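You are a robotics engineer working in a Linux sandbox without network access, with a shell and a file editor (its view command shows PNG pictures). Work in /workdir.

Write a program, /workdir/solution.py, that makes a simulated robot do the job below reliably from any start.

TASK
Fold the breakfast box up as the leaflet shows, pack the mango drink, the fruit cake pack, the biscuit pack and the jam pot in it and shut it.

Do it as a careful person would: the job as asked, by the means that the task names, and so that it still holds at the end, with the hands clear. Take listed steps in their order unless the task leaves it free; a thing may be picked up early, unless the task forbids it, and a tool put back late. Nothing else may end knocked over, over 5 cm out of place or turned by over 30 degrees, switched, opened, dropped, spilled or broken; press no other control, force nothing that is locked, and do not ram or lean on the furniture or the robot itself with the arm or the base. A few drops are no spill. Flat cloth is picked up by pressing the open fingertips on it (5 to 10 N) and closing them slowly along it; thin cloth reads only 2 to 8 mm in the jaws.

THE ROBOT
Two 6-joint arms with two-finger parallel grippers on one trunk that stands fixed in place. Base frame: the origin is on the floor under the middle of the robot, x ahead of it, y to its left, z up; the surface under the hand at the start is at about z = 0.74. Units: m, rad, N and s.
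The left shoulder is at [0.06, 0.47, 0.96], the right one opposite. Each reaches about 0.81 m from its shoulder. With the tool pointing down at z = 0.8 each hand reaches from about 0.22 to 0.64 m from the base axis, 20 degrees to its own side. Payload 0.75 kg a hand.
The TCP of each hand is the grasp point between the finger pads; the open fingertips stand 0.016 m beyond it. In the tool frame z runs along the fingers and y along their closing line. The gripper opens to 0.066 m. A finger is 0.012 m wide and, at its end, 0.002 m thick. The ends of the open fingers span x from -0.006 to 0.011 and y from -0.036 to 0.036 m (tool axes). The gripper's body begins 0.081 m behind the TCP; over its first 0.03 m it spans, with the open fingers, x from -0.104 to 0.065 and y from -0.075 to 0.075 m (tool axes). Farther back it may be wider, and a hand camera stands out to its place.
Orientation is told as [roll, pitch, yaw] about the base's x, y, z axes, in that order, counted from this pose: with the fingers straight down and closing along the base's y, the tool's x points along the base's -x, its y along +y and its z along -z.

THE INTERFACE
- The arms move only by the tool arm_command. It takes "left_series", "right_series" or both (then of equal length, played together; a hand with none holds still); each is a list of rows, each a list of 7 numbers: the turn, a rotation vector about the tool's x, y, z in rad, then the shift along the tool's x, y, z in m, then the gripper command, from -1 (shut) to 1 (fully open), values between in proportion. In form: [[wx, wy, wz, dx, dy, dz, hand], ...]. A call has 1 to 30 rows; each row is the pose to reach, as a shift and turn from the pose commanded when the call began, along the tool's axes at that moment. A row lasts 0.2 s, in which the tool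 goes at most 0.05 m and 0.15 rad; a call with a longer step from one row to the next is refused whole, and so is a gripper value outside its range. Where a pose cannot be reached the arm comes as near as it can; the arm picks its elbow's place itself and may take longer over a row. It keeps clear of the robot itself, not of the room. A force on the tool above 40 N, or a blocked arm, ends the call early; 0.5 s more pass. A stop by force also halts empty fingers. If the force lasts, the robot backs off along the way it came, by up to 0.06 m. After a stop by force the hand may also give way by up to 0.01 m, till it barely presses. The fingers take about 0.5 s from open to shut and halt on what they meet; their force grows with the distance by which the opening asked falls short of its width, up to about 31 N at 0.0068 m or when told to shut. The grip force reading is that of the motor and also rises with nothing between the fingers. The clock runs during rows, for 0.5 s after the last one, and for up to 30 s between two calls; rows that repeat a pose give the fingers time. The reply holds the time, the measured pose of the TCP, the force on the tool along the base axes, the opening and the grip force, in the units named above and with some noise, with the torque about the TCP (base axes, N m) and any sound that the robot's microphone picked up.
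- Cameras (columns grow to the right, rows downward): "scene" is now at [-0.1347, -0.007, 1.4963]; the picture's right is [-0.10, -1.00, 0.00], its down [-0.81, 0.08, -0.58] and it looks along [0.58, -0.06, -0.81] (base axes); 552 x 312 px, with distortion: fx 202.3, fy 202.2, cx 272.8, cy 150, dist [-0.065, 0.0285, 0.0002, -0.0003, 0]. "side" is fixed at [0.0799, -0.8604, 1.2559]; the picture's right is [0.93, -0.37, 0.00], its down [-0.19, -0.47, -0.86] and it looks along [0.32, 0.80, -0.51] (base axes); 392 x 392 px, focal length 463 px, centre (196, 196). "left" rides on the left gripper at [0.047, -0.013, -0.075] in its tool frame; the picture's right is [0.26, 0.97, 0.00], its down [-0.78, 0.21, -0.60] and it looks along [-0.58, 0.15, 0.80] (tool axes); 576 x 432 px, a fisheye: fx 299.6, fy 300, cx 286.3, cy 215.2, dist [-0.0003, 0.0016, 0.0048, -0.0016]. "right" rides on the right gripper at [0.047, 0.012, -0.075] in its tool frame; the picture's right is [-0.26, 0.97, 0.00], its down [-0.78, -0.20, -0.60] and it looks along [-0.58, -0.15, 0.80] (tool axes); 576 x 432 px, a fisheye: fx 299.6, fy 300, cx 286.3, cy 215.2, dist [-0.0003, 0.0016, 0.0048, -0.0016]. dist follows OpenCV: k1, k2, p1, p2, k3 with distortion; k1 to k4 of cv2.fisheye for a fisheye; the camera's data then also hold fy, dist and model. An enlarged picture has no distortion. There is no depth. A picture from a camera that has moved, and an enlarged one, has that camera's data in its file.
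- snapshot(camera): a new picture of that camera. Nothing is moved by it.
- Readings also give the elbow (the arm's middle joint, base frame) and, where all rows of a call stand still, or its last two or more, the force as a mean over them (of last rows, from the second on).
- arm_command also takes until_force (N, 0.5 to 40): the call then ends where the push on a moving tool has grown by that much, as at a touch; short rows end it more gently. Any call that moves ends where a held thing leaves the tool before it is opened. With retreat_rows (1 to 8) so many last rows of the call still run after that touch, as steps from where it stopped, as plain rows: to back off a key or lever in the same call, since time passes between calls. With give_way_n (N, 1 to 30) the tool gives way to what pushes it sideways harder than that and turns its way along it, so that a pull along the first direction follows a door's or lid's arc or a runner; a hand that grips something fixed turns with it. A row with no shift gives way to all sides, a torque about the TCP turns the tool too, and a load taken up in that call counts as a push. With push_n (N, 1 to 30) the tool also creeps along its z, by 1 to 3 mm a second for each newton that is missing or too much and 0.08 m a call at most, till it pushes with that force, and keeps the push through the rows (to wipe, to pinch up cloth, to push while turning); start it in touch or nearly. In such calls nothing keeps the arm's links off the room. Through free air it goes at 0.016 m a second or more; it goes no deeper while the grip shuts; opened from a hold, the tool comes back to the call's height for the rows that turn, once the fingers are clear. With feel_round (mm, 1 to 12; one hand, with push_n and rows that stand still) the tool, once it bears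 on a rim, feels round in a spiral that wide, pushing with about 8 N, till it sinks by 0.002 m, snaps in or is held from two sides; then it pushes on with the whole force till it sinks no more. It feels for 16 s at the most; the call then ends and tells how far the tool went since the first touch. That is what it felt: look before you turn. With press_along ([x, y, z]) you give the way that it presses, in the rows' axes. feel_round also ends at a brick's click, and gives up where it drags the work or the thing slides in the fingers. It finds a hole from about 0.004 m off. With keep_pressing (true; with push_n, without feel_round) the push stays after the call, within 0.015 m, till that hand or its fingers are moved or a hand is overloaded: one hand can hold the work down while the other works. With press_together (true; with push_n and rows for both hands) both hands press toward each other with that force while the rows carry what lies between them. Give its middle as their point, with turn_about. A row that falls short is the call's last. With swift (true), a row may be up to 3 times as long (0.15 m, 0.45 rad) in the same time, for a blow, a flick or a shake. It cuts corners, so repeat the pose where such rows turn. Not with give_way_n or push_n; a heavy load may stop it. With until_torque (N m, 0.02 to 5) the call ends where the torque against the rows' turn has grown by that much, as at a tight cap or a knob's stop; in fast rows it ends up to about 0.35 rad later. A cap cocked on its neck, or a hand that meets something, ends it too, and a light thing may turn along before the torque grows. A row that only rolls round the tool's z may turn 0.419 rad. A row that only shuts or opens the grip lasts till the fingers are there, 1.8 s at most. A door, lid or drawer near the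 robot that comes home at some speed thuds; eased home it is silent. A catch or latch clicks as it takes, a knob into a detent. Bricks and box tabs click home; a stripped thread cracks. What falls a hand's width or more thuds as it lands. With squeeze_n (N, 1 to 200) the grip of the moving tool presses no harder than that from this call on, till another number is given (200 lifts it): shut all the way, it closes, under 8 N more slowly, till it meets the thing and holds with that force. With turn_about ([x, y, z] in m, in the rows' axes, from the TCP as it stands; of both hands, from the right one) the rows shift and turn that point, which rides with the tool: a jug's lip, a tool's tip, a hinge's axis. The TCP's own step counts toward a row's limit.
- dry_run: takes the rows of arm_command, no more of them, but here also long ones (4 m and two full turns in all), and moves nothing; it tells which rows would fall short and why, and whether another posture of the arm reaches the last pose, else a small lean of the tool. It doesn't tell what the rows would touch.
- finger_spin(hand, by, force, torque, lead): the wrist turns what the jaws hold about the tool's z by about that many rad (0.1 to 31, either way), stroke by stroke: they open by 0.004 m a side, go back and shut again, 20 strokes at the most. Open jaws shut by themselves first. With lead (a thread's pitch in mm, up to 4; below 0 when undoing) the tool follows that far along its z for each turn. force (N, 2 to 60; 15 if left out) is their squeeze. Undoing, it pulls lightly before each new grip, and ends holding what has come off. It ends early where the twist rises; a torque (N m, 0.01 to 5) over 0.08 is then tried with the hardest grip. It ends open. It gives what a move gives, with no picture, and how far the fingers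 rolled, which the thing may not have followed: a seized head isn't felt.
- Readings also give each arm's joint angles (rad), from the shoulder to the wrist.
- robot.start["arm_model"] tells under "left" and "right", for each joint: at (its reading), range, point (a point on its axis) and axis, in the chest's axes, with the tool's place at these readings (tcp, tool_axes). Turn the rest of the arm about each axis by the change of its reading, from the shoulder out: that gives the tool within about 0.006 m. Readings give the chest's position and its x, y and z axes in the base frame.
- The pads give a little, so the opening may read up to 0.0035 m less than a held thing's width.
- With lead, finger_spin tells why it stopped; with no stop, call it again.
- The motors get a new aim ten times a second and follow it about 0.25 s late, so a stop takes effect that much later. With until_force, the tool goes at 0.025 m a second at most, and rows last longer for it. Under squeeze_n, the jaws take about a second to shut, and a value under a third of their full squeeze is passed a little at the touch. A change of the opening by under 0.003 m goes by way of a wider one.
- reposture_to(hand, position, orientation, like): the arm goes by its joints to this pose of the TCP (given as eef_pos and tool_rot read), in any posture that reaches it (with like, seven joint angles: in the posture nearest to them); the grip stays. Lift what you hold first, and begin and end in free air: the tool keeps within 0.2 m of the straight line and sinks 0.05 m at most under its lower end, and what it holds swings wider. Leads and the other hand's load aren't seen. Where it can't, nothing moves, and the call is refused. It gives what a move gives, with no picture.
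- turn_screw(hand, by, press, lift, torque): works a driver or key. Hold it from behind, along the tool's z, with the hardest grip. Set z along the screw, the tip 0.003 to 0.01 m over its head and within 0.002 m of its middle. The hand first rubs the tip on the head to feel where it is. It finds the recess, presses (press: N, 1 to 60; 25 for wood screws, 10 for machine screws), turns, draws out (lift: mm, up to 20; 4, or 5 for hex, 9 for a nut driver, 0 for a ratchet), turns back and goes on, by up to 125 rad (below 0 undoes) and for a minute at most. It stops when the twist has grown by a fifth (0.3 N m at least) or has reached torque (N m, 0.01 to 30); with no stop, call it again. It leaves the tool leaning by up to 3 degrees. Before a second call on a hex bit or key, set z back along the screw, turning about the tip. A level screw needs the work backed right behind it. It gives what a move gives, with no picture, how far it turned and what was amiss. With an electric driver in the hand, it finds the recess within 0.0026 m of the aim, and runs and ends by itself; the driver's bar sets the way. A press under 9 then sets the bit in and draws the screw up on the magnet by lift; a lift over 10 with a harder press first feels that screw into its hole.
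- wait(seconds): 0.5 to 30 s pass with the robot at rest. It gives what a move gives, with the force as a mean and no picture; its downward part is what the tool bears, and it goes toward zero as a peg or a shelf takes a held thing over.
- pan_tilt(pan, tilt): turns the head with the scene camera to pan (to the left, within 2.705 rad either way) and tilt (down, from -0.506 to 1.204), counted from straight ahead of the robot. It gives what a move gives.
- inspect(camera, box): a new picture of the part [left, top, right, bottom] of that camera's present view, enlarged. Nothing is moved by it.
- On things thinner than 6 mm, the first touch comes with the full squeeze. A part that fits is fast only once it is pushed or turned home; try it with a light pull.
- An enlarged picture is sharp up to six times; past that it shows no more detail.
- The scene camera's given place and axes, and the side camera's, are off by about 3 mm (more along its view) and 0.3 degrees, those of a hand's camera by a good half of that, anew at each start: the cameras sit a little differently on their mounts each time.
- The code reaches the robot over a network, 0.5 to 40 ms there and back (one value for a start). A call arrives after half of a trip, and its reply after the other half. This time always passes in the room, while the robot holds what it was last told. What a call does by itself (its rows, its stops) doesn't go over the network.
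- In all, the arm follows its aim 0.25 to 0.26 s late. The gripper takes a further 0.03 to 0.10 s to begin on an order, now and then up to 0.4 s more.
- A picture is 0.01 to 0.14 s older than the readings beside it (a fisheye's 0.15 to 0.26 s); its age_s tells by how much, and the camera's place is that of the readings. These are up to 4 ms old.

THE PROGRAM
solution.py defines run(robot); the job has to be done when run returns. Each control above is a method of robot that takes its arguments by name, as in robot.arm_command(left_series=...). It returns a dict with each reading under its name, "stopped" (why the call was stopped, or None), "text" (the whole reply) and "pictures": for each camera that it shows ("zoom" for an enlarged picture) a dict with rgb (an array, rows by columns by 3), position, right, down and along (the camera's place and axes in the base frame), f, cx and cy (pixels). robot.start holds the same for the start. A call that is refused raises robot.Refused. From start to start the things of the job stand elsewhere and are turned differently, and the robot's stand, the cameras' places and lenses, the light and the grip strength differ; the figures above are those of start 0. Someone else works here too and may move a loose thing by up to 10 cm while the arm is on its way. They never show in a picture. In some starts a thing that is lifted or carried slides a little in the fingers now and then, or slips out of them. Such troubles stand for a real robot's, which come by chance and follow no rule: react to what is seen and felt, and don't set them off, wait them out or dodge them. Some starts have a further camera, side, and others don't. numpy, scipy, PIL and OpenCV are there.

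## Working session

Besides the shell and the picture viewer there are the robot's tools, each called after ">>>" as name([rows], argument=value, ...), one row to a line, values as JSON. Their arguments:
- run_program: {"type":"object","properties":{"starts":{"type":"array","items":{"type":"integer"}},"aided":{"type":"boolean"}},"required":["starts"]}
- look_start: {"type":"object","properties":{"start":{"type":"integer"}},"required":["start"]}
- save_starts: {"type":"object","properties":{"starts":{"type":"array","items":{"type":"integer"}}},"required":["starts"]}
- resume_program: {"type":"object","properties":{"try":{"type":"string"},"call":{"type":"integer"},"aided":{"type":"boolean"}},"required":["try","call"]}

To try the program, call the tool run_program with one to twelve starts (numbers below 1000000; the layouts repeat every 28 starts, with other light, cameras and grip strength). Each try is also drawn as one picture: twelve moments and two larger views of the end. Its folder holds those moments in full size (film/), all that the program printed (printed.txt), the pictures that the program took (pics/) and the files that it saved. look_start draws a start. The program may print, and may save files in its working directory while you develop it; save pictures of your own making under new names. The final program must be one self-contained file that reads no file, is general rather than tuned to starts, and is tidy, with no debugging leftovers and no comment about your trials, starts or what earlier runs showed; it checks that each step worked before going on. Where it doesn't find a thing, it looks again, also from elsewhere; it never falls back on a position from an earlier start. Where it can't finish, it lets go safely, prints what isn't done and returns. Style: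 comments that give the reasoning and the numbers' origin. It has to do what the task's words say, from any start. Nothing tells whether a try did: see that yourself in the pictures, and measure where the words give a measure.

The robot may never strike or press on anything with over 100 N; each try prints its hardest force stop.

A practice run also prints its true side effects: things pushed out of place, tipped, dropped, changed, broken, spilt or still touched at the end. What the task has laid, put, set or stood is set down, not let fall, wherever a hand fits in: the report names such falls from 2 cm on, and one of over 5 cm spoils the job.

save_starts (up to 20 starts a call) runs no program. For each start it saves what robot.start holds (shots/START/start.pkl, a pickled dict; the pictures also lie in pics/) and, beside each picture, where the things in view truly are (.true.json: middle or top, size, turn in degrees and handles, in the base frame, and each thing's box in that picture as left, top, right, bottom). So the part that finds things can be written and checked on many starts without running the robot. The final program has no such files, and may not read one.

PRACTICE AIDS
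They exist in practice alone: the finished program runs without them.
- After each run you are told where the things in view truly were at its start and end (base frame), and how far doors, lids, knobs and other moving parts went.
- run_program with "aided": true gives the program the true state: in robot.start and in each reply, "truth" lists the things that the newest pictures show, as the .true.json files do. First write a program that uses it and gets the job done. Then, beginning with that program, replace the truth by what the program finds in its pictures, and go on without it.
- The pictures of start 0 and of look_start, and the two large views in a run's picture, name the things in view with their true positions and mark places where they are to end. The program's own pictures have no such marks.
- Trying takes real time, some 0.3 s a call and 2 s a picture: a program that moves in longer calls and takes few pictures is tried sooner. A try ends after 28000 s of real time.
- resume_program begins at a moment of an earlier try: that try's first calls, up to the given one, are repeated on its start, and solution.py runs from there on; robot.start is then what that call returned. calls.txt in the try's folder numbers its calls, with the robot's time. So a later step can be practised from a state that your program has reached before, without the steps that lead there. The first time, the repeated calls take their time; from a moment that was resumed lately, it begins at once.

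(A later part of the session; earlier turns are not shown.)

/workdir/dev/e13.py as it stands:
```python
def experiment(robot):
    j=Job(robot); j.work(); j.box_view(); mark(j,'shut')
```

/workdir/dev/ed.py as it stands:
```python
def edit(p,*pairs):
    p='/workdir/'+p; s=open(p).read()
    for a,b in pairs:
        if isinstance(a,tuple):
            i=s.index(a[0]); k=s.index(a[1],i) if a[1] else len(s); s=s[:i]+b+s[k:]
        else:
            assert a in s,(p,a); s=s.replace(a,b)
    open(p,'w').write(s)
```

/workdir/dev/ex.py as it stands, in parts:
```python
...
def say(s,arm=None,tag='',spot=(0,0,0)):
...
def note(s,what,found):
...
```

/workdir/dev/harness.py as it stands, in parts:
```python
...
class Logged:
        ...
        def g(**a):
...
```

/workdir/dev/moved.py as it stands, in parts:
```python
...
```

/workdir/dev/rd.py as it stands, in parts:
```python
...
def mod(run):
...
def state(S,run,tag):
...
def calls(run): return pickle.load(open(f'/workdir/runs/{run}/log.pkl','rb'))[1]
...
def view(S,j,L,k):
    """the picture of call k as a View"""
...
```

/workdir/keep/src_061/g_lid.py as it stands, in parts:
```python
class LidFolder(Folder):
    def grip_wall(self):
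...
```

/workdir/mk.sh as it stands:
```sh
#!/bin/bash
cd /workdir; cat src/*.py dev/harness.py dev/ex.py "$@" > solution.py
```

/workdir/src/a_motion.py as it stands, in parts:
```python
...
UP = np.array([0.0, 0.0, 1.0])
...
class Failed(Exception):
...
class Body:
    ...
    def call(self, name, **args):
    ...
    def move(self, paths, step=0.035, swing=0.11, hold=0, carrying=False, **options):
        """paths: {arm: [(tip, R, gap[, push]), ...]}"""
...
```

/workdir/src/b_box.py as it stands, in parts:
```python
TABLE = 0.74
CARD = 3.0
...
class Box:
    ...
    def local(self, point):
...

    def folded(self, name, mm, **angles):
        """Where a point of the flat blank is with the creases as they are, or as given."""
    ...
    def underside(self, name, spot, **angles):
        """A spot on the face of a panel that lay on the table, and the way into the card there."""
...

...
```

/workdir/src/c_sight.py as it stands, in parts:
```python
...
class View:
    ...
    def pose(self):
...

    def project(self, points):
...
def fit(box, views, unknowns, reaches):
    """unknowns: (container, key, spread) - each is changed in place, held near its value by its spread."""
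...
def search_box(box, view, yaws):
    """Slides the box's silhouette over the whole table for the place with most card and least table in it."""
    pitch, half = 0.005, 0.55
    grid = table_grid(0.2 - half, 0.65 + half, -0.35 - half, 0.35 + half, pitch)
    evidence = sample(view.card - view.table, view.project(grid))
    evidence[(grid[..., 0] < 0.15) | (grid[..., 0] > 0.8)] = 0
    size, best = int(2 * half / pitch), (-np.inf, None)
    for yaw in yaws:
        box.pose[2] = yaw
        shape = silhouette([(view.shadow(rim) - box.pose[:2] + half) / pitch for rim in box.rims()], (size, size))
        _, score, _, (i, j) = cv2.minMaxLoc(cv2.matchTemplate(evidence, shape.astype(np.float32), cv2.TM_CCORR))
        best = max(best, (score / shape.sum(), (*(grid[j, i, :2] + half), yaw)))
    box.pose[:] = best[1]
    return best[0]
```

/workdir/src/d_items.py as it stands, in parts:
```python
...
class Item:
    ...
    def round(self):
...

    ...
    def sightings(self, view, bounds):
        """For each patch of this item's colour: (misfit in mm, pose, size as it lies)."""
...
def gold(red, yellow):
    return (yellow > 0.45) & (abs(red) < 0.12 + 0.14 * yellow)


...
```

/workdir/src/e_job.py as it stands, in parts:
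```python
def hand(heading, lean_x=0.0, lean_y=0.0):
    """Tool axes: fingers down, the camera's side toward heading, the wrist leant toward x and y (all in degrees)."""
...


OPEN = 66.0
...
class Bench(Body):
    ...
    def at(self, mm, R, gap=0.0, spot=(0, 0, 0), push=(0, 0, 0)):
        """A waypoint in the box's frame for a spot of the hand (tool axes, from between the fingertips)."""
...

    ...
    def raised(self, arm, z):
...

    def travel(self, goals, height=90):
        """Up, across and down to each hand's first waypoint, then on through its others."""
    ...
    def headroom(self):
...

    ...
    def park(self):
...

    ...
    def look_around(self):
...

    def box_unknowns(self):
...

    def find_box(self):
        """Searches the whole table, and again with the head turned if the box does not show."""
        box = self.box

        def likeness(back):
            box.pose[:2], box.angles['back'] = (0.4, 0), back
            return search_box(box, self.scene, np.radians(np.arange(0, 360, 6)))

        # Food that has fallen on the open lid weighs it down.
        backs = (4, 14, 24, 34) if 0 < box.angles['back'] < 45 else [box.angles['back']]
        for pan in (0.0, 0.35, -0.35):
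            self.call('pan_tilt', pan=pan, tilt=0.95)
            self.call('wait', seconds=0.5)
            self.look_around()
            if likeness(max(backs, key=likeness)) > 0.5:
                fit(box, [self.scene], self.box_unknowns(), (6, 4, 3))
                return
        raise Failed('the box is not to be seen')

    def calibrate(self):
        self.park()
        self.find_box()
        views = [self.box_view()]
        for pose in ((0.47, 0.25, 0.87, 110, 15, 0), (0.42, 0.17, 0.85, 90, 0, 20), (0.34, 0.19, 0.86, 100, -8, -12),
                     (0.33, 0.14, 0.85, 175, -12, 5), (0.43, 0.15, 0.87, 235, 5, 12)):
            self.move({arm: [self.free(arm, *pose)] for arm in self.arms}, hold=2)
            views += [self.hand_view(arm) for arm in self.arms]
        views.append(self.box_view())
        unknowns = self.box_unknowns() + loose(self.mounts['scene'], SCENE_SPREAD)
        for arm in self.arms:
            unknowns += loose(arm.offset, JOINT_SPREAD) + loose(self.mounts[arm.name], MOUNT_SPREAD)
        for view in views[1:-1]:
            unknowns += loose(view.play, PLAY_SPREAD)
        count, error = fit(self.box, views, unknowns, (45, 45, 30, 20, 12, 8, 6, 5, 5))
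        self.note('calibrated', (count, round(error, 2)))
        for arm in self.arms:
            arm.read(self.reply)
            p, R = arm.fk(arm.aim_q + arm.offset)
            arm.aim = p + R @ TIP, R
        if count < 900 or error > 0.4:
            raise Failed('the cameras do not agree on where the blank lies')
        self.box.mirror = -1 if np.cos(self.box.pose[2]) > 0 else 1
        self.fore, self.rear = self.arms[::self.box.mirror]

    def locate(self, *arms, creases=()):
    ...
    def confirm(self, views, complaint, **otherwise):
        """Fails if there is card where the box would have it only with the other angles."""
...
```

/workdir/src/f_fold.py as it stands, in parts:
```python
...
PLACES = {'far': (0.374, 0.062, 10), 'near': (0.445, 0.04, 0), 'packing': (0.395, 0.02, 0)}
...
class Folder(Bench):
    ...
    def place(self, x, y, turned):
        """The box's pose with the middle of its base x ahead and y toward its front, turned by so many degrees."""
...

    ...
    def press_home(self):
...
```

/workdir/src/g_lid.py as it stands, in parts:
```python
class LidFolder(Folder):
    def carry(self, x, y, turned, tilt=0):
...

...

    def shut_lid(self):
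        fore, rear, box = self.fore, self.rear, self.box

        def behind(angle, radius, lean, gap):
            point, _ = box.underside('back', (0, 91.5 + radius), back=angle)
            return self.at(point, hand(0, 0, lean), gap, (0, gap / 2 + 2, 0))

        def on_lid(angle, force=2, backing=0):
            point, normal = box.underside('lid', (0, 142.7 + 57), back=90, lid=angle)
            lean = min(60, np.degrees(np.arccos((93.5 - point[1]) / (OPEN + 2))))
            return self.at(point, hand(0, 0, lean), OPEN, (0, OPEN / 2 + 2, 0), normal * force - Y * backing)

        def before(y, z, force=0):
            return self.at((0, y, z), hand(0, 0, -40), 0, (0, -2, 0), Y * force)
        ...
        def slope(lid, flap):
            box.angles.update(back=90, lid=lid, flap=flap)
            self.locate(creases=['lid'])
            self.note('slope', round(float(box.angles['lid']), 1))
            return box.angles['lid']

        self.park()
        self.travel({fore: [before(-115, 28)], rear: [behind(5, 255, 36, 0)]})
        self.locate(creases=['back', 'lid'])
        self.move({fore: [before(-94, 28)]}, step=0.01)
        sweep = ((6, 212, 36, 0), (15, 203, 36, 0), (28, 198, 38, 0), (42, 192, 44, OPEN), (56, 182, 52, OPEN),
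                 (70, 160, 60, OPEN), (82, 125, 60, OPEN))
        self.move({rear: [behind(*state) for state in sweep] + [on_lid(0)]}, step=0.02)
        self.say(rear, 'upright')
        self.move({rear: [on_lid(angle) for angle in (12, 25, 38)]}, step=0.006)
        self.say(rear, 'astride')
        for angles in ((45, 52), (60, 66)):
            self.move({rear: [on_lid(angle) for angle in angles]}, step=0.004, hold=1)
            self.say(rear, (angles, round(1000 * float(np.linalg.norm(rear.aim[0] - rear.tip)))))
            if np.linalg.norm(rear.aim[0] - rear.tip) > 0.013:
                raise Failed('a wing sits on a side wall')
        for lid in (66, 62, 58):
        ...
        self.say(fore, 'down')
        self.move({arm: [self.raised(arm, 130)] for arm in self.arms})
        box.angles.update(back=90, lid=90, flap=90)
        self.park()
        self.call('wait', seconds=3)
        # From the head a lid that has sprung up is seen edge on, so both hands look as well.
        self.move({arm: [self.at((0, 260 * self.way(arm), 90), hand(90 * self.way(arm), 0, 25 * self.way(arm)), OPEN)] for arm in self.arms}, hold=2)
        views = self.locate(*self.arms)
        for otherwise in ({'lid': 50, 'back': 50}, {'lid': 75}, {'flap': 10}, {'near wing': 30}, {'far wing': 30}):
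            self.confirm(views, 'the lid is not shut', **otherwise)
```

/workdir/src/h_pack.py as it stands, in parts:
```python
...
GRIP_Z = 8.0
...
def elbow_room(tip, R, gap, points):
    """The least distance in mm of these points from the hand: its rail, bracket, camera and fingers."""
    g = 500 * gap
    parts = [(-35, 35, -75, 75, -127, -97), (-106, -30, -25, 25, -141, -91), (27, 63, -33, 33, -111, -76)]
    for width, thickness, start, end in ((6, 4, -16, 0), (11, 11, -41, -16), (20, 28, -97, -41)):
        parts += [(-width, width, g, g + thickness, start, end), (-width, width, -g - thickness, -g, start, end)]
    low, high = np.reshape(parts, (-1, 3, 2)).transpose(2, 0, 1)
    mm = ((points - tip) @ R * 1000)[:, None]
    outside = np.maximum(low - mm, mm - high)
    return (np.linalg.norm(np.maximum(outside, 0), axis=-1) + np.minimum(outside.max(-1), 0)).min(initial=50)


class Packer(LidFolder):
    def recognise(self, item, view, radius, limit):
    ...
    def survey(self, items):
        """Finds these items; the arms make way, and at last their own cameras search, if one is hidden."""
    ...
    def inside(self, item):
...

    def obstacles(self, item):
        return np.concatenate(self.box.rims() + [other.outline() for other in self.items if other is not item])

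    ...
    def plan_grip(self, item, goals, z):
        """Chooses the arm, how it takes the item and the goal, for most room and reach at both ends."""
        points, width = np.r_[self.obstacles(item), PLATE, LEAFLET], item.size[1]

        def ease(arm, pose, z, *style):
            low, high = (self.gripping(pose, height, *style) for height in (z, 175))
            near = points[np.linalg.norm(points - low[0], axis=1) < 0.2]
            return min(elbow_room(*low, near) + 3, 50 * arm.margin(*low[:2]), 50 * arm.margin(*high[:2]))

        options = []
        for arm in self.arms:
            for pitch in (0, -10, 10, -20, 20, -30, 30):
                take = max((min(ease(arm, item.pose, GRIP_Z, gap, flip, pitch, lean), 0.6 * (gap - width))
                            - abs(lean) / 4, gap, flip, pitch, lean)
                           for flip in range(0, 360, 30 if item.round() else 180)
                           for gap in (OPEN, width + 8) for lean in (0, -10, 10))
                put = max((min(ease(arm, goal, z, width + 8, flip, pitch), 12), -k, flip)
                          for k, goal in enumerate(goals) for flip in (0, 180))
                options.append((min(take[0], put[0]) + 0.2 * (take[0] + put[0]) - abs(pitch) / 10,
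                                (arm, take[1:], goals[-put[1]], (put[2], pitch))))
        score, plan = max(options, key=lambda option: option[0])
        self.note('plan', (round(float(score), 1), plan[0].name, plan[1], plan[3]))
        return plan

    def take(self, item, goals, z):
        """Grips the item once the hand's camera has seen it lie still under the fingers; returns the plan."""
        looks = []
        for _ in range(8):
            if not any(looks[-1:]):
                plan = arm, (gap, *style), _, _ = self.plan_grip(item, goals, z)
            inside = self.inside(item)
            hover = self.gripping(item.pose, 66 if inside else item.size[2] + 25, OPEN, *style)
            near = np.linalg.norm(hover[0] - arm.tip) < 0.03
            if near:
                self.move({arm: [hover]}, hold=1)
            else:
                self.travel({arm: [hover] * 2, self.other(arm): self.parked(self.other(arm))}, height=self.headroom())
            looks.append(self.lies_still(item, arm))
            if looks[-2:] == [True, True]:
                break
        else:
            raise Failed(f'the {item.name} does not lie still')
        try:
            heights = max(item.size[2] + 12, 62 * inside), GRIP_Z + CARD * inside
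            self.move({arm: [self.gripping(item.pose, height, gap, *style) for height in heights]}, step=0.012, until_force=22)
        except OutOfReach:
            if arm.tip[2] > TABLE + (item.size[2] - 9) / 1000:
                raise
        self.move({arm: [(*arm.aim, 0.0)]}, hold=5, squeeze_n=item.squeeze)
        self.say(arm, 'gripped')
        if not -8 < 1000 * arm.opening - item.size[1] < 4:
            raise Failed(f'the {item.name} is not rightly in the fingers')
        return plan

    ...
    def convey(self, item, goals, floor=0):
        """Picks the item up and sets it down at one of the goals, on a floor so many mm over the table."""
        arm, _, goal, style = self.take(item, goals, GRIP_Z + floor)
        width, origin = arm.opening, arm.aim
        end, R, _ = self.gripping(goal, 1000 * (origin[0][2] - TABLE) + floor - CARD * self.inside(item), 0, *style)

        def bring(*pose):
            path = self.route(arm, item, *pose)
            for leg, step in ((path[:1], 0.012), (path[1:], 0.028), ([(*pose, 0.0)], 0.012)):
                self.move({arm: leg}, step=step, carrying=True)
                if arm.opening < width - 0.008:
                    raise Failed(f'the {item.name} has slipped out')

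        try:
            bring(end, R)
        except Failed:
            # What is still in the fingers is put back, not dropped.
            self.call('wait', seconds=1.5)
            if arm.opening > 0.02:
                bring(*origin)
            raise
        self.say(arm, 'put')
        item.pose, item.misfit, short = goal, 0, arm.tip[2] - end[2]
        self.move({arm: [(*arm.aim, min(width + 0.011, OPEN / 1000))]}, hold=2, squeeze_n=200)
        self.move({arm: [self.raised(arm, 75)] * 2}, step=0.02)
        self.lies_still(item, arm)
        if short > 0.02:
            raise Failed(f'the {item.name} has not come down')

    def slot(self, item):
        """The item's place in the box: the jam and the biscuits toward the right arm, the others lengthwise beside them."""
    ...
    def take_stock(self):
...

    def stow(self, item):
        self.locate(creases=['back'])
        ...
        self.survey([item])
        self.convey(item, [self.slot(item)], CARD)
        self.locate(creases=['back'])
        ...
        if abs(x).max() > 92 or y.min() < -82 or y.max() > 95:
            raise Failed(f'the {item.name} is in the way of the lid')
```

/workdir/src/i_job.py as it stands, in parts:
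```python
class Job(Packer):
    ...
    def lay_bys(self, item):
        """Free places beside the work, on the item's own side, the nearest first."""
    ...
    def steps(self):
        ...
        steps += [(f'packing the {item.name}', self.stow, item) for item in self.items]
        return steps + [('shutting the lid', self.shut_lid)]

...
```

```bash
cd /workdir; p(){ sed -n "/DROP $2/,/MARK stow/p" runs/064_start$1/dev.txt | sed -E 's/ front=.* back=/ back=/; s/ flap=.*err/ err/; s/ flap=.*//' | cut -c1-130 | head -${3:-22}; echo; }; p 57 jam 34; p 61 jam 16; p 59 bis 30; p 71 bis 22
```

```text
DROP jam pot at [-45. 105.  94.]
LIES [-38. 116.  20.] tilt 0 back=21.6 lid=-0.0
MARK drop_jam 296 531.6 back=21.6 err[ 4.5  4.1 -0.1] tilt 22
Trying again: injected drop.
   located (98, 0.058)
   see jam p 2.4 [431. -90. 352.] (35, 43, 43) err [1. 0.] -88 tilt 0
   plan (6.8, 'right', (66.0, 0, 0, 0), (180, 0))
   see jam p 2.4 [433. -88. 248.]  err [3. 2.] -12 tilt 0
   see jam p 1.7 [434. -87.   7.]  err [4. 3.] -73 tilt 0
gripped 313 564.6 r [-37.2 108.9   3.4] F [1. 0. 5.] 43.7 back=1.1 err[-2.8 -2.5  6.5] tilt 1
put 318 579.9 r [-39.5  59.5   7. ] F [-2. -3.  1.] 43.4 back=1.1 err[ 72.2 104.9 -88.4] tilt 1
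   see jam p 1.8 [433. -41.  -8.]  err [ 3. -0.] -3 tilt 0
   located (0, 0.561)
Trying again: the box is not where it was.
   located (190, 0.017)
   located (142, 0.03)
has front wall 333 600.8 l [ -2.9 -88.8  14.3] F [-1.  0.  2.] 8.4 back=2.2 err[ 3.8  0.8 -0.1] tilt 1
   located (216, 0.012)
home 340 617.8 l [  1.5 -90.5  52.8] F [-5.  6. 30.] 44.4 back=1.6 err[ 5.1 -3.6 -0.3]
free 341 619.3 l [  1.8 -88.7  86.7] F [ 1. -2. -3.] 44.4 back=1.2 err[ 6.1 -4.8 -0.9]
   see jam p 2.2 [432. -87. 355.] (35, 43, 43) err [2. 0.] 90 tilt 1
   see biscu 2.8 [ 558. -430.  180.]  err [3. 2.] -1 tilt 0
   see mango 3.6 [414. 395.  76.]  err [ 6. -5.] -2 tilt 0
   see fruit 2.3 [595. 441. 255.]  err [ 4. -5.] 0 tilt 0
   located (211, 0.013)
   see jam p 2.3 [459. -89. 175.] (35, 43, 43) err [29. -2.] -90 tilt 1
   plan (4.6, 'right', (66.0, 0, -10, 0), (0, -10))
   see jam p 1.2 [435. -87.  -7.]  err [ 5. -0.] 88 tilt 1
   plan (5.8, 'right', (66.0, 90, -10, 0), (0, -10))
   see jam p 2.5 [436. -82.  -3.]  err [6. 5.] -88 tilt 1
   see jam p 1.8 [435. -84. 248.]  err [5. 3.] -17 tilt 1
gripped 359 643.3 r [-42.9 112.8   3.8] F [-0. -0.  5.] 40.8 back=1.1 err[ 4.7 -1.4  0.3] tilt 1
put 362 649.8 r [-38.7  59.9   6.6] F [-2. -2.  1.] 40.8 back=1.4 lid=-1.0 err[ 4.6 -1.3  0.3]
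   see jam p 2.3 [427. -31. 308.]  err [5. 3.] 38 tilt 0

DROP jam pot at [-52. 104. 125.]
LIES [-51. 132.  20.] tilt 0 back=22.3 lid=-0.0?
MARK drop_jam 312 563.7 back=22.3 err[ 4.  14.4  0.8] tilt 22
Trying again: injected drop.
   located (44, 0.058)
   see jam p 2.6 [448. -99. 350.] (35, 43, 43) err [3. 8.] -27 tilt 0
   plan (4.6, 'right', (66.0, 180, -10, 0), (0, -10))
   see jam p 2.4 [452. -99. 173.]  err [7. 8.] -24 tilt 0
   see jam p 2.3 [452. -99. 128.]  err [7. 8.] -69 tilt 0
gripped 328 593.1 r [-47.5 118.2   2.8] F [3. 2. 3.] 43.5 front=89.4? top=90.0? inner=89.4 err[19.  17.3 -0.7]
put 332 602.7 r [-39.8  60.8   4.3] F [-2. -4.  0.] 43.5 front=89.4? top=90.0? inner=89.4 err[ 91.9 114.7 -89.6] tilt 1
   see jam p 1.9 [453. -41.  68.]  err [ 6. 11.] -40 tilt 0
   located (0, 0.576)
Trying again: the box is not where it was.
   located (91, 0.049)
Trying again: the left hand cannot reach [0.531 0.107 0.87 ] [ 0.6778  1.1664  0.1938 -0.0193  1.7667 -0.3277].

DROP biscuit pack at [44. 73. 86.]
LIES [ 57. 112.  31.] tilt 76 back=14.1 lid=-1.4
MARK drop_bis 376 657.8 back=14.1 lid=-1.4 err[7.8 1.  0.3]
Trying again: injected drop.
   located (208, 0.023)
   see biscu 3.6 [356. -89.  10.] (75, 26, 45) err [13.  2.] 6 tilt 76
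   plan (4.5, 'right', (66.0, 180, 0, 0), (0, 0))
   see biscu 2.3 [353. -84.   3.] (75, 26, 45) err [10.  7.] -1 tilt 76
   see biscu 3.0 [353. -84. 363.] (75, 26, 45) err [10.  7.] -1 tilt 76
gripped 392 686.4 r [ 50.8 108.    3.2] F [-1. -2.  4.] 28.4 back=4.0 lid=-1.6 err[14.   6.9 -3.1]
put 395 693.3 r [42.3 51.5  6.3] F [-1. -2.  2.] 28.6 back=3.9 lid=-1.8 err[  0.1 -49.4  -1.6]
   see biscu 3.4 [361. -31.  -2.] (75, 26, 45) err [7. 4.] -1 tilt 88
   located (71, 0.138)
Trying again: the box is not where it was.
   located (237, 0.019)
   see biscu 3.2 [364. -34. 360.] (75, 26, 45) err [10.  1.] 1 tilt 88
   plan (6.9, 'left', (66.0, 180, -10, 10), (180, -10))
   see biscu 4.9 [374. -34. 357.]  err [20.  1.] -2 tilt 88
   see biscu 4.7 [362. -33.  -0.] (75, 26, 45) err [8. 2.] 1 tilt 88
gripped 414 726.2 l [ 50.5 100.7   3.9] F [ 1. -1.  6.] 34.8 back=2.2 lid=-2.0 err[7.1 4.9 0.1]
Trying again: the biscuit pack is not rightly in the fingers.
   located (236, 0.021)
   see biscu 3.3 [363. -27. 364.] (75, 26, 45) err [9. 2.] 1 tilt 89
   plan (7.0, 'left', (66.0, 180, -10, 10), (180, -10))
   see biscu 5.0 [372. -26.  -0.]  err [18.  3.] -3 tilt 89
   see biscu 4.9 [372. -26. 180.]  err [18.  3.] -3 tilt 89
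gripped 429 754.9 l [38.2 93.2  4. ] F [-2.  2.  6.] 35.9 back=1.6 lid=-2.1 err[7.1 3.7 0.2]
Trying again: the biscuit pack is not rightly in the fingers.
   located (234, 0.021)
   located (237, 0.019)

DROP biscuit pack at [ 65. 297. 159.]
   !! 343  {'heard': 'thud'}
LIES [ 67. 334.  13.] tilt 0 back=22.8 lid=-1.2
MARK drop_bis 347 614.1 back=22.8 lid=-1.2 err[ 0.2 -3.4 -0.1]
Trying again: injected drop.
   located (202, 0.017)
   see biscu 4.8 [ 315. -314.  356.]  err [-4. -4.] -4 tilt 0
   plan (-9.2, 'right', (66.0, 0, -10, -10), (180, -10))
   see biscu 3.7 [ 322. -311.   -0.]  err [ 3. -1.] 0 tilt 0
   see biscu 5.4 [ 319. -312.    2.]  err [ 0. -2.] 2 tilt 0
   !! 363 row 4 (right hand): the force on the tool changed by as much as was asked 
Trying again: stopped in row 4 (right hand): the force on the tool changed by as much as was asked.
   located (183, 0.013)
   see biscu 7.4 [ 313. -315.   -7.]  err [-6. -7.] -9 tilt 0
   plan (4.4, 'right', (66.0, 0, 0, 0), (0, 0))
   see biscu 3.2 [ 319. -309.  184.]  err [ 0. -1.] 2 tilt 0
   see biscu 3.1 [ 320. -309.    3.]  err [ 1. -1.] 1 tilt 0
   !! 381 row 5 (right hand): the force on the tool changed by as much as was asked 
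Trying again: stopped in row 5 (right hand): the force on the tool changed by as much as was asked.
   located (188, 0.013)
   see biscu 5.4 [ 315. -319.   -8.]  err [-5. -5.] -5 tilt 0
   plan (2.6, 'right', (53, 0, -10, 0), (180, -10))
```

```bash
cd /workdir && grep -h "   plan" runs/05[5-9]*/dev.txt runs/06[0-3]*/dev.txt | sed -E 's/.*plan \(([-0-9.]+),.*/\1/' | sort -g | head -20 | tr '\n' ' '; echo; python3 dev/moved.py runs/058* runs/061* runs/063* | cut -c1-120; python3 - <<'E'
import glob,cv2,numpy as np
fs=sorted(glob.glob('/workdir/runs/064_start65/pics/*.png')); print([f.split('/')[-1] for f in fs[-100:] if 'right' in f])
E
grep -n "drop_jam" runs/064_start65/dev.txt | cut -c1-40
```

```text
1.6 2.1 2.1 2.1 2.1 2.1 2.3 2.6 3.6 3.6 3.6 3.6 3.6 3.6 3.6 3.6 3.6 3.6 3.6 3.6 
058_start1 biscu calls 289 290 arm_command t 505.8 509.8 moved [ 37. -72.   0.] dist 98
061_start28 jam p calls 30 31 arm_command t 30.8 35.2 moved [-43. -20.   1.] dist 70
061_start28 jam p calls 32 33 arm_command t 35.2 37.1 moved [-16.  -7.   0.] dist 73
061_start28 biscu calls 351 352 arm_command t 609.0 613.6 moved [0. 6. 0.] dist 118
061_start30 fruit calls 355 356 arm_command t 624.1 625.5 moved [ 0.  0. -6.] dist 13
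061_start31 fruit calls 42 43 arm_command t 51.2 54.3 moved [-58.  23.   0.] dist 85
061_start40 biscu calls 44 45 arm_command t 60.7 64.1 moved [-10. -36.   0.] dist 65
061_start40 biscu calls 46 47 arm_command t 64.1 65.4 moved [ -9. -30.   0.] dist 76
063_start29 biscu calls 30 31 arm_command t 28.4 32.5 moved [-51. -32.   0.] dist 82
063_start29 biscu calls 32 33 arm_command t 32.5 35.2 moved [-11.  -7.   0.] dist 57
['325_right.png', '327_right.png', '335_right.png', '353_right.png', '356_right.png', '359_right.png', '362_right.png', '365_right.png', '368_right.png', '385_right.png', '388_right.png', '391_right.png', '394_right.png', '397_right.png', '400_right.png', '417_right.png', '420_right.png', '423_right.png', '426_right.png', '429_right.png', '432_right.png', '449_right.png', '452_right.png', '455_right.png', '458_right.png', '461_right.png', '464_right.png', '481_right.png', '484_right.png', '487_right.png', '490_right.png', '493_right.png', '496_right.png']
152:MARK drop_jam 297 540.6 front=89.5? 
```

```bash
cd /workdir && python3 - <<'E'
import sys; sys.path.insert(0,'dev')
from rd import *
import cv2
L=calls('064_start65')
ims=[]
for k in range(296,335):
    n,a,r,_=L[k-1]
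    if n=='snapshot' and (a['camera']=='right' or k==296):
        ims.append(cv2.resize(np.asarray(r['pictures'][a['camera']]['rgb'])[...,::-1],(384,288)))
print(len(ims))
cv2.imwrite('pics/g.png',np.vstack([np.hstack(ims[:2]+ims[4:5]),np.hstack(ims[5:8])]))
E
```

```text
8
```

View /workdir/pics/g.png

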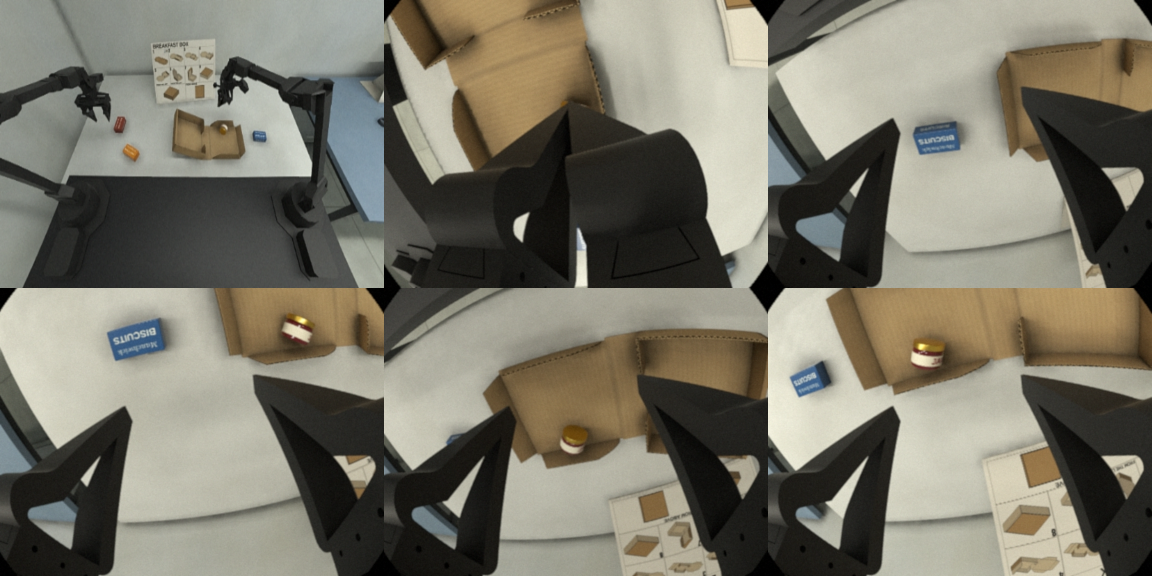

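```bash
cd /workdir && python3 - <<'E'
import sys; sys.path.insert(0,'dev')
from rd import *
import cv2
run='064_start65'; S=mod(run); L=calls(run); j=state(S,run,'drop_jam'); it=j.items[0]
ims=[]
for k in range(298,335):
    n,a,r,_=L[k-1]
    if n in('snapshot','inspect') and a['camera']!='left':
        v=view(S,j,L,k); f=it.sightings(v,(.33,.58,-.33,-.08))
        print(k,n,a['camera'],[(round(c,1),np.round(np.multiply(p,[1000,1000,57])).tolist(),s[0]) for c,p,s in f[:2]])
        if (n=='inspect' and len(ims)<2) or k in(325,331):
            im=np.asarray(v.picture['rgb'])[...,::-1].copy(); im[S.gold(v.red,v.yellow)&(v.rgb.max(0)>.2)]=(255,0,255); ims.append(cv2.resize(im,(320,260)))
cv2.imwrite('pics/g.png',np.hstack(ims))
E
```

```text
303 snapshot scene []
304 inspect scene []
306 snapshot scene []
308 snapshot scene []
310 snapshot scene []
312 snapshot scene []
315 snapshot right []
318 snapshot right []
321 snapshot right []
324 snapshot right []
327 snapshot right []
330 snapshot right []
```

View /workdir/pics/g.png

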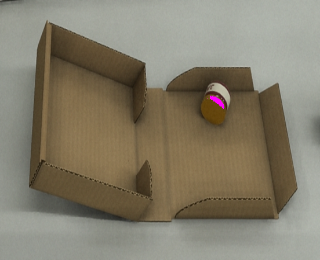

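```bash
cd /workdir && cat dev/items_eval.py dev/items_set.py; python3 - <<'E'
import sys; sys.path.insert(0,'dev')
from rd import *
np.set_printoptions(precision=2)
run='064_start65'; S=mod(run); L=calls(run); j=state(S,run,'drop_jam'); np.set_printoptions(precision=2)
for k in (304,321,324,327):
    v=view(S,j,L,k); u=v.project(np.array([[.454,-.206,.764]]))[0].astype(int); w=45 if k==304 else 25
    sl=np.s_[max(u[1]-w,0):u[1]+w,max(u[0]-w,0):u[0]+w]; r,y=v.red[sl].ravel(),v.yellow[sl].ravel()
    print(k,[(lo,int(m.sum()),np.percentile(r[m],[10,50,90])) for lo,hi in((.45,.7),(.7,1),(1,1.4),(1.4,1.8),(1.8,4)) if (m:=(y>lo)&(y<hi)).sum()>5])
E
```

```text
import sys; sys.path.insert(0,'/workdir/dev'); from rd import *
S=mod(None); D=pickle.load(open('/tmp/items.pkl','rb')); R=[]
for e in D:
    arm=None
    if e['cam']!='zoom': arm=S.Arm(e['cam'],e['last']); arm.offset=e['offset']
    v=S.View(e['pic'],e['mount'],arm); it=S.breakfast()[e['i']]; x,y=e['c']
    f=it.sightings(v,(x-.12,x+.12,y-.12,y+.12))
    if not f: print('none',e['run'],e['k']); continue
    c,p,size=f[0]; it.pose=np.array(p); it.size=size
    d=np.linalg.norm(np.subtract(p[:2],e['c']))*1000; a=0 if e['i']==0 else abs((np.degrees(p[2])-e['yaw']+90)%180-90)
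    R.append((e['cam']=='zoom',e['i'],c,d,a))
    if c>5.5 or d>7 or a>4 or size!=it.shapes[0][0]: print(e['run'],e['k'],e['cam'],it.name,round(c,1),round(d),round(a),size)
R=np.array(R)
for z in (1,0):
    for i in range(4):
        m=R[(R[:,0]==z)&(R[:,1]==i)][:,2:]; print(z,i,len(m),'mean',m.mean(0),'max',m.max(0))
"""collects (view,item index,truth pose,kind) from aided runs"""
import sys,glob,os; sys.path.insert(0,'/workdir/dev'); from rd import *
out=[]
for d in sorted(glob.glob('/workdir/runs/05[358]*')+glob.glob('/workdir/runs/061*')):
    run=os.path.basename(d); S=mod(run); L=calls(run); j=state(S,run,'calibrate1')
    off=j.box.pose[:2]-S.true_pose(L[22][2]['truth'])[:2] if L[22][2].get('truth') else np.zeros(2)
    for k,(n,a,r,_) in enumerate(L,1):
        if k<24 or n not in('snapshot','inspect'): continue
        (cam,pic),=r['pictures'].items()
        if cam=='scene': continue
        T={t['name']:t for t in r.get('truth',[])}
        for i,it in enumerate(j.items):
            t=T.get(it.name)
            if not t: continue
            c=np.array(t['centre']); last=next(e[2] for e in L[k-1::-1] if 'left_eef_pos' in e[2])
            if cam=='zoom':
                if L[k-2][0] not in('snapshot','inspect'): continue
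                v=S.View(pic,j.mounts['scene']); uv=v.project(c[None])[0]
                if np.abs(uv/v.shape[::-1]-.5).max()>.1: continue
            elif np.linalg.norm(np.array(last[cam+'_eef_pos'])[:2]-c[:2])>.04: continue
            out.append(dict(run=run,k=k,cam=cam,pic=pic,mount=j.mounts['scene' if cam=='zoom' else cam],offset=None if cam=='zoom' else getattr(j,cam).offset,last={q:w for q,w in last.items() if q not in('pictures','truth')},i=i,c=c[:2]+off,yaw=t['yaw']))
pickle.dump(out,open('/tmp/items.pkl','wb')); print(len(out))
304 [(0.45, 155, array([0.24, 0.27, 0.41])), (0.7, 275, array([0.19, 0.25, 0.33])), (1, 249, array([0.29, 0.36, 0.38])), (1.4, 641, array([0.37, 0.38, 0.39]))]
321 []
324 [(0.45, 130, array([0.1 , 0.21, 0.64])), (0.7, 151, array([0.18, 0.22, 0.45])), (1, 45, array([0.28, 0.36, 0.38]))]
327 [(0.45, 146, array([0.23, 0.28, 0.37])), (0.7, 203, array([0.19, 0.26, 0.34])), (1, 193, array([0.29, 0.36, 0.39])), (1.4, 393, array([0.37, 0.39, 0.4 ]))]
```

```bash
cd /workdir && ls -la /tmp/items.pkl; sed -i 's/abs(red) < 0.12 + 0.14 \* yellow/abs(red) < 0.07 + 0.24 * yellow/' src/d_items.py && ./mk.sh dev/e13.py && time python3 dev/items_eval.py
```

```text
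-rw-r--r-- 1 agent agent 760639085 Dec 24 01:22 /tmp/items.pkl
053_start0 302 right biscuit pack 3.5 8 0 (75, 45, 26)
053_start15 245 zoom mango drink 6.6 5 12 (84, 46, 33)
053_start15 283 zoom mango drink 6.0 4 12 (84, 46, 33)
053_start21 33 right biscuit pack 6.8 13 6 (75, 45, 26)
053_start21 35 right biscuit pack 2.8 7 1 (75, 45, 26)
053_start21 43 right biscuit pack 1.8 9 1 (75, 45, 26)
053_start21 46 left mango drink 7.0 4 7 (84, 46, 33)
053_start21 62 left mango drink 6.9 4 7 (84, 46, 33)
053_start21 289 right jam pot 1.7 7 0 (43, 43, 35)
053_start21 304 right biscuit pack 2.0 9 1 (75, 45, 26)
053_start9 281 right biscuit pack 8.3 8 12 (75, 45, 26)
053_start9 293 right biscuit pack 6.3 7 2 (75, 45, 26)
055_start1 294 right biscuit pack 3.7 7 0 (75, 45, 26)
055_start10 297 left mango drink 6.8 6 3 (84, 46, 33)
055_start11 43 right biscuit pack 6.9 8 9 (75, 45, 26)
055_start11 306 left mango drink 7.4 6 7 (84, 46, 33)
055_start16 45 left mango drink 9.3 7 0 (84, 46, 33)
none 055_start3 358
055_start5 33 right jam pot 1.4 8 0 (43, 43, 35)
055_start5 42 right jam pot 1.2 9 0 (43, 43, 35)
055_start5 47 right biscuit pack 3.6 7 2 (75, 45, 26)
055_start5 58 right biscuit pack 1.8 8 0 (75, 45, 26)
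055_start5 259 zoom jam pot 1.6 8 0 (43, 43, 35)
055_start5 260 zoom biscuit pack 2.7 8 1 (75, 45, 26)
055_start5 267 zoom jam pot 1.6 8 0 (43, 43, 35)
055_start5 270 right jam pot 1.3 10 0 (43, 43, 35)
055_start5 284 zoom biscuit pack 2.7 7 1 (75, 45, 26)
055_start5 286 right biscuit pack 1.9 7 0 (75, 45, 26)
055_start5 311 left mango drink 5.4 7 6 (84, 33, 46)
055_start7 289 right biscuit pack 4.2 8 1 (75, 45, 26)
055_start8 28 zoom mango drink 2.7 7 0 (84, 46, 33)
055_start8 29 zoom fruit cake pack 2.4 8 1 (80, 50, 32)
055_start8 42 right jam pot 1.6 10 0 (43, 43, 35)
055_start8 44 right biscuit pack 3.4 9 0 (75, 45, 26)
055_start8 52 right biscuit pack 2.2 10 1 (75, 45, 26)
058_start1 307 right biscuit pack 3.6 7 0 (75, 45, 26)
058_start16 47 left mango drink 8.9 8 1 (84, 46, 33)
058_start16 49 left mango drink 8.5 7 1 (84, 46, 33)
058_start17 47 right biscuit pack 6.0 5 5 (75, 45, 26)
058_start17 49 right biscuit pack 6.1 5 5 (75, 45, 26)
058_start19 304 right biscuit pack 6.9 3 8 (75, 45, 26)
058_start19 346 left mango drink 5.2 9 2 (84, 46, 33)
058_start20 57 left fruit cake pack 5.9 3 4 (80, 50, 32)
058_start20 59 left fruit cake pack 5.8 3 4 (80, 50, 32)
058_start23 267 right jam pot 4.9 9 0 (35, 43, 43)
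058_start25 266 right jam pot 1.3 8 0 (43, 43, 35)
058_start25 285 right biscuit pack 4.1 8 0 (75, 45, 26)
058_start7 296 right biscuit pack 3.6 8 0 (75, 45, 26)
058_start7 315 left mango drink 5.2 8 2 (84, 46, 33)
none 061_start30 383
none 061_start30 383
none 061_start31 380
061_start33 33 right jam pot 1.4 8 0 (43, 43, 35)
061_start33 35 right jam pot 1.3 8 0 (43, 43, 35)
061_start33 44 right jam pot 1.1 8 0 (43, 43, 35)
061_start33 58 right biscuit pack 1.8 8 1 (75, 45, 26)
061_start33 259 zoom jam pot 1.6 7 0 (43, 43, 35)
061_start33 267 zoom jam pot 1.6 7 0 (43, 43, 35)
061_start33 269 right jam pot 1.6 8 0 (43, 43, 35)
061_start33 271 right jam pot 1.3 9 0 (43, 43, 35)
061_start33 287 right biscuit pack 2.2 8 1 (75, 45, 26)
061_start33 289 right biscuit pack 1.8 8 1 (75, 45, 26)
061_start36 28 zoom mango drink 2.9 8 1 (84, 46, 33)
061_start36 29 zoom fruit cake pack 2.4 7 1 (80, 50, 32)
061_start36 32 right jam pot 1.8 7 0 (43, 43, 35)
061_start36 34 right jam pot 1.8 7 0 (43, 43, 35)
061_start36 43 right jam pot 1.6 10 0 (43, 43, 35)
061_start36 45 right biscuit pack 3.1 8 0 (75, 45, 26)
061_start36 47 right biscuit pack 3.4 9 0 (75, 45, 26)
061_start36 55 right biscuit pack 2.2 10 0 (75, 45, 26)
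061_start37 272 right biscuit pack 8.0 9 11 (75, 45, 26)
061_start37 274 right biscuit pack 8.0 9 11 (75, 45, 26)
061_start39 45 right biscuit pack 7.3 9 10 (75, 45, 26)
061_start39 47 right biscuit pack 7.6 9 10 (75, 45, 26)
061_start39 271 right jam pot 4.2 10 0 (35, 43, 43)
061_start39 303 right biscuit pack 3.7 9 0 (75, 45, 26)
061_start39 322 left mango drink 6.0 8 2 (84, 46, 33)
061_start40 46 right biscuit pack 3.5 26 4 (75, 45, 26)
1 0 129 mean [1.5 4.1 0. ] max [1.7 8.3 0. ]
1 1 132 mean [2.8 3.2 0.7] max [5.1 7.6 4. ]
1 2 132 mean [3.1 3.2 0.6] max [ 6.6  7.5 12. ]
1 3 130 mean [2.4 3.1 0.5] max [3.2 7.7 1.5]
0 0 160 mean [1.9 3.1 0. ] max [ 4.9 10.4  0. ]
0 1 183 mean [3.2 3.7 1. ] max [ 8.3 25.6 11.8]
0 2 152 mean [3.5 3.3 0.7] max [9.3 8.7 6.8]
0 3 153 mean [3.  2.9 0.5] max [5.9 6.9 4.2]
real	1m27.606s
user	1m26.603s
sys	0m1.661s
```

```bash
cd /workdir && python3 - <<'E'
import sys; sys.path.insert(0,'dev')
from ed import edit
edit('src/c_sight.py',
("""    size, best = int(2 * half / pitch), (-np.inf, None)
""","""    size, found = int(2 * half / pitch), []
"""),
("""        best = max(best, (score / shape.sum(), (*(grid[j, i, :2] + half), yaw)))
    box.pose[:] = best[1]
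    return best[0]
""","""        found.append((score, shape.sum(), (*(grid[j, i, :2] + half), yaw)))
    score, area, box.pose[:] = max(found)
    return score, area
"""))
edit('src/e_job.py',
(("""        def likeness(back):""","""        raise Failed('the box is not to be seen')"""),
"""        def likeness(state):
            box.pose[:2] = 0.4, 0
            box.angles['back'], box.angles['lid'] = state
            return search_box(box, self.scene, np.radians(np.arange(0, 360, 6)))

        # Once the lid has been raised it may have been pressed down, or have sprung open half folded.
        states = [(box.angles['back'], box.angles['lid'])]
        if box.angles['back']:
            states += [(4, 0), (14, 0), (24, 0), (20, 35), (45, 45)]
        for pan in (0.0, 0.35, -0.35):
            self.call('pan_tilt', pan=pan, tilt=0.95)
            self.call('wait', seconds=0.5)
            self.look_around()
            score, area = likeness(max(states, key=likeness))
            if score > 0.5 * area:
                fit(box, [self.scene], self.box_unknowns(), (6, 4, 3))
                return
"""),
("""        self.note('calibrated', (count, round(error, 2)))
        for arm in self.arms:
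""","""        self.note('calibrated', (count, round(error, 2)))
        agreed = count > 900 and error < 0.4
        for values in (*self.mounts.values(), self.left.offset, self.right.offset):
            values *= agreed
        for arm in self.arms:
"""),
("if count < 900 or error > 0.4:","if not agreed:"))
edit('src/g_lid.py',
("""    def shut_lid(self):
        fore, rear, box = self.fore, self.rear, self.box

        def behind(angle, radius, lean, gap):
            point, _ = box.underside('back', (0, 91.5 + radius), back=angle)
""","""    def prop_lid(self):
        \"\"\"Raises a lid that has been pressed down too far for a finger to get under it, by its overhanging flap.\"\"\"
        def under_flap(back, away=0):
            point, normal = self.box.underside('flap', (0, 315.6 + 20), back=back, lid=0)
            return self.at(point - away * normal + away * UP / 2, hand(0, 0, 44), 0, (0, 2, 0))

        self.travel({self.rear: [under_flap(0, 30)]}, height=self.headroom())
        self.move({self.rear: [under_flap(back) for back in range(0, 91, 10)]}, step=0.02, hold=10)
        self.say(self.rear, 'propped')
        self.move({self.rear: [under_flap(back) for back in (70, 50, 30)] + [under_flap(20, 50)]})
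        self.box.angles['back'] = 22
        self.locate(creases=['back', 'lid'])
        self.note('back', self.box.angles)
        if self.box.angles['back'] + self.box.angles['lid'] < 14:
            raise Failed('the lid does not stay up')

    def shut_lid(self):
        fore, rear, box = self.fore, self.rear, self.box

        def behind(angle, radius, lean, gap):
            point, _ = box.underside('lid', (0, 91.5 + radius), back=angle, lid=bent)
"""),
("""            point, normal = box.underside('lid', (0, 142.7 + 57), back=90, lid=angle)
""","""            point, normal = box.underside('lid', (0, 142.7 + 57), back=90, lid=max(angle, bent))
"""),
("""            self.locate(creases=['lid'])
            self.note('slope'""","""            self.confirm(self.locate(creases=['lid']), 'the lid has not come up', back=10, lid=0)
            self.note('slope'"""),
(("""        self.park()
        self.travel({fore: [before(-115, 28)]""","""        self.say(rear, 'upright')"""),
"""        self.park()
        self.locate(creases=['back', 'lid'])
        self.note('back', (box.angles['back'], box.angles['lid']))
        if box.angles['back'] + box.angles['lid'] < 17:
            self.prop_lid()
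        if box.angles['lid'] < 20:
            bent, sweep = 0, ((5, 255, 36, 0), (6, 212, 36, 0), (15, 203, 36, 0), (28, 198, 38, 0), (42, 192, 44, OPEN),
                              (56, 182, 52, OPEN), (70, 160, 60, OPEN), (82, 125, 60, OPEN))
        else:
            bent, sweep = 40, ((-15, 220, 60, 0), (0, 100, 60, 0), (20, 92, 60, 0), (40, 92, 60, 0), (55, 92, 60, OPEN),
                               (70, 92, 60, OPEN), (82, 100, 58, OPEN))
        self.travel({fore: [before(-115, 28)], rear: [behind(*sweep[0])]})
        self.move({fore: [before(-94, 28)]}, step=0.01)
        self.move({rear: [behind(*state) for state in sweep[1:]] + [on_lid(0)]}, step=0.02)
"""),
("""for otherwise in ({'lid': 50, 'back': 50}, {'lid': 75},""","""for otherwise in ({'lid': 0, 'back': 15}, {'lid': 35, 'back': 20}, {'lid': 50, 'back': 50}, {'lid': 75},
                         """))
edit('src/h_pack.py',
("""(27, 63, -33, 33, -111, -76)]""","""(27, 63, -33, 33, -111, -76),
             (-11, 11, -g, g, -97, 0)]"""),
("""    def obstacles(self, item):""","""    def on_card(self, item):
        x, y, _ = self.box.local([*item.pose[:2], TABLE])
        return abs(x) < 90 and -90 < y < 305

    def obstacles(self, item):"""),
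("""        self.note('plan', (round(float(score), 1), plan[0].name, plan[1], plan[3]))
        return plan""","""        self.note('plan', (round(float(score), 1), plan[0].name, plan[1], plan[3]))
        return score, plan"""),
("self.plan_grip(item, goals, z)\n            inside = self.inside(item)","self.plan_grip(item, goals, z)[1]\n            inside = self.on_card(item)"),
("""floor - CARD * self.inside(item), 0, *style)
""","""floor - CARD * self.on_card(item), 0, *style)
"""),
("""        try:
            bring(end, R)
""","""        try:
            if floor and self.on_card(item):
                # Food on the lid tips the box, which shifts as it comes down again.
                self.move({arm: [self.raised(arm, 130)]}, step=0.012, hold=3, carrying=True)
                before = self.box.point((0, 0, 0))
                self.find_box()
                self.locate(creases=['back'])
                end += self.box.point((0, 0, 0)) - before
            bring(end, R)
"""),
("item.pose, item.misfit, short = goal, 0,","item.pose, item.misfit, short = np.r_[end[:2], goal[2]], 0,"),
(("""    def stow(self, item):""","""        self.convey(item, [self.slot(item)], CARD)"""),
"""    def shift_box(self, aside=0.0):
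        self.grip_wall()
        self.carry(*np.add(PLACES['packing'], (0, aside, 0)))
        self.press_home()
        self.take_stock()

    def stow(self, item):
        self.locate(creases=['back'])
        if (abs(self.place(*PLACES['packing']) - self.box.pose) > [0.035, 0.05, 0.25]).any():
            self.shift_box()
        self.park()
        self.survey([item])
        if not self.on_card(item) and self.plan_grip(item, [self.slot(item)], GRIP_Z + CARD)[0] < -3:
            self.shift_box(0.07 * np.sign(self.box.local([*item.pose[:2], TABLE])[1]))
            self.convey(item, self.lay_bys(item))
            self.shift_box()
"""),
("""            raise Failed(f'the {item.name} is in the way of the lid')
""","""            raise Failed(f'the {item.name} is in the way of the lid')

    def count_in(self):
        self.park()
        view = self.locate(creases=['back'])[0]
        self.survey([item for item in self.items if not self.recognise(item, view, 0.09, 9)])
        for item in self.items:
            if not self.inside(item):
                self.stow(item)
"""))
edit('src/i_job.py',("[('shutting the lid', self.shut_lid)]","[('checking the contents', self.count_in), ('shutting the lid', self.shut_lid)]"))
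E
./mk.sh dev/e13.py; cat > /tmp/a.py <<'E'
import sys,glob,os; sys.path.insert(0,'/workdir/dev')
from rd import *
S=mod(None)
for d in sorted(glob.glob('/workdir/runs/06[13]*')):
    run=os.path.basename(d); f=sorted(glob.glob(d+'/stow2*.pkl'))
    if len(f)<3: continue
    j=state(S,run,os.path.basename(f[-1])[:-4]); n=pickle.load(open(f[-1],'rb'))[2]; L=calls(run)
    k=next(k for k in range(n+1,len(L)) if L[k-1][0]=='inspect'); v=view(S,j,L,k); out=[]
    for it in j.items:
        x,y,_=it.pose; r=it.sightings(v,(x-.09,x+.09,y-.09,y+.09))
        out.append((round(float(r[0][0]),1),round(1000*np.hypot(r[0][1][0]-x,r[0][1][1]-y))) if r else None)
    print(run,out)
E
python3 /tmp/a.py
```

```text
061_start28 [(3.6, 7), (4.2, 5), (2.3, 4), (3.6, 3)]
061_start30 [(2.8, 11), (5.3, 14), (1.9, 4), (3.4, 2)]
061_start31 [(2.7, 9), (4.7, 5), (2.4, 2), (3.2, 2)]
061_start32 [(2.8, 4), (3.5, 1), (2.2, 4), (3.5, 3)]
061_start33 [(2.9, 5), (5.1, 2), (2.7, 2), (3.4, 4)]
061_start34 [(2.9, 8), (5.0, 1), (2.3, 5), (3.4, 1)]
061_start37 [(3.1, 7), (6.2, 12), (2.1, 4), (3.3, 3)]
061_start38 [(3.3, 8), (5.5, 5), (2.5, 4), (3.4, 1)]
061_start39 [(3.0, 5), (5.4, 9), (2.2, 5), (3.5, 3)]
061_start40 [(3.5, 3), (4.9, 3), (2.1, 2), (3.5, 2)]
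063_start29 [(3.0, 6), (5.1, 8), (2.1, 4), (3.5, 3)]
063_start36 [(3.0, 4), (5.1, 1), (2.1, 5), (4.1, 1)]
063_start41 [(3.0, 6), (5.3, 9), (2.0, 2), (3.5, 4)]
063_start43 [(2.6, 8), (5.1, 5), (2.2, 2), (3.2, 2)]
063_start49 [(3.2, 8), (5.5, 4), (3.0, 2), (3.4, 5)]
063_start50 [(2.8, 5), (5.0, 4), (2.1, 4), (4.1, 3)]
063_start54 [(3.0, 7), (3.6, 3), (2.6, 7), (3.5, 2)]
063_start55 [(2.6, 4), (4.9, 2), (2.1, 3), (3.3, 2)]
```

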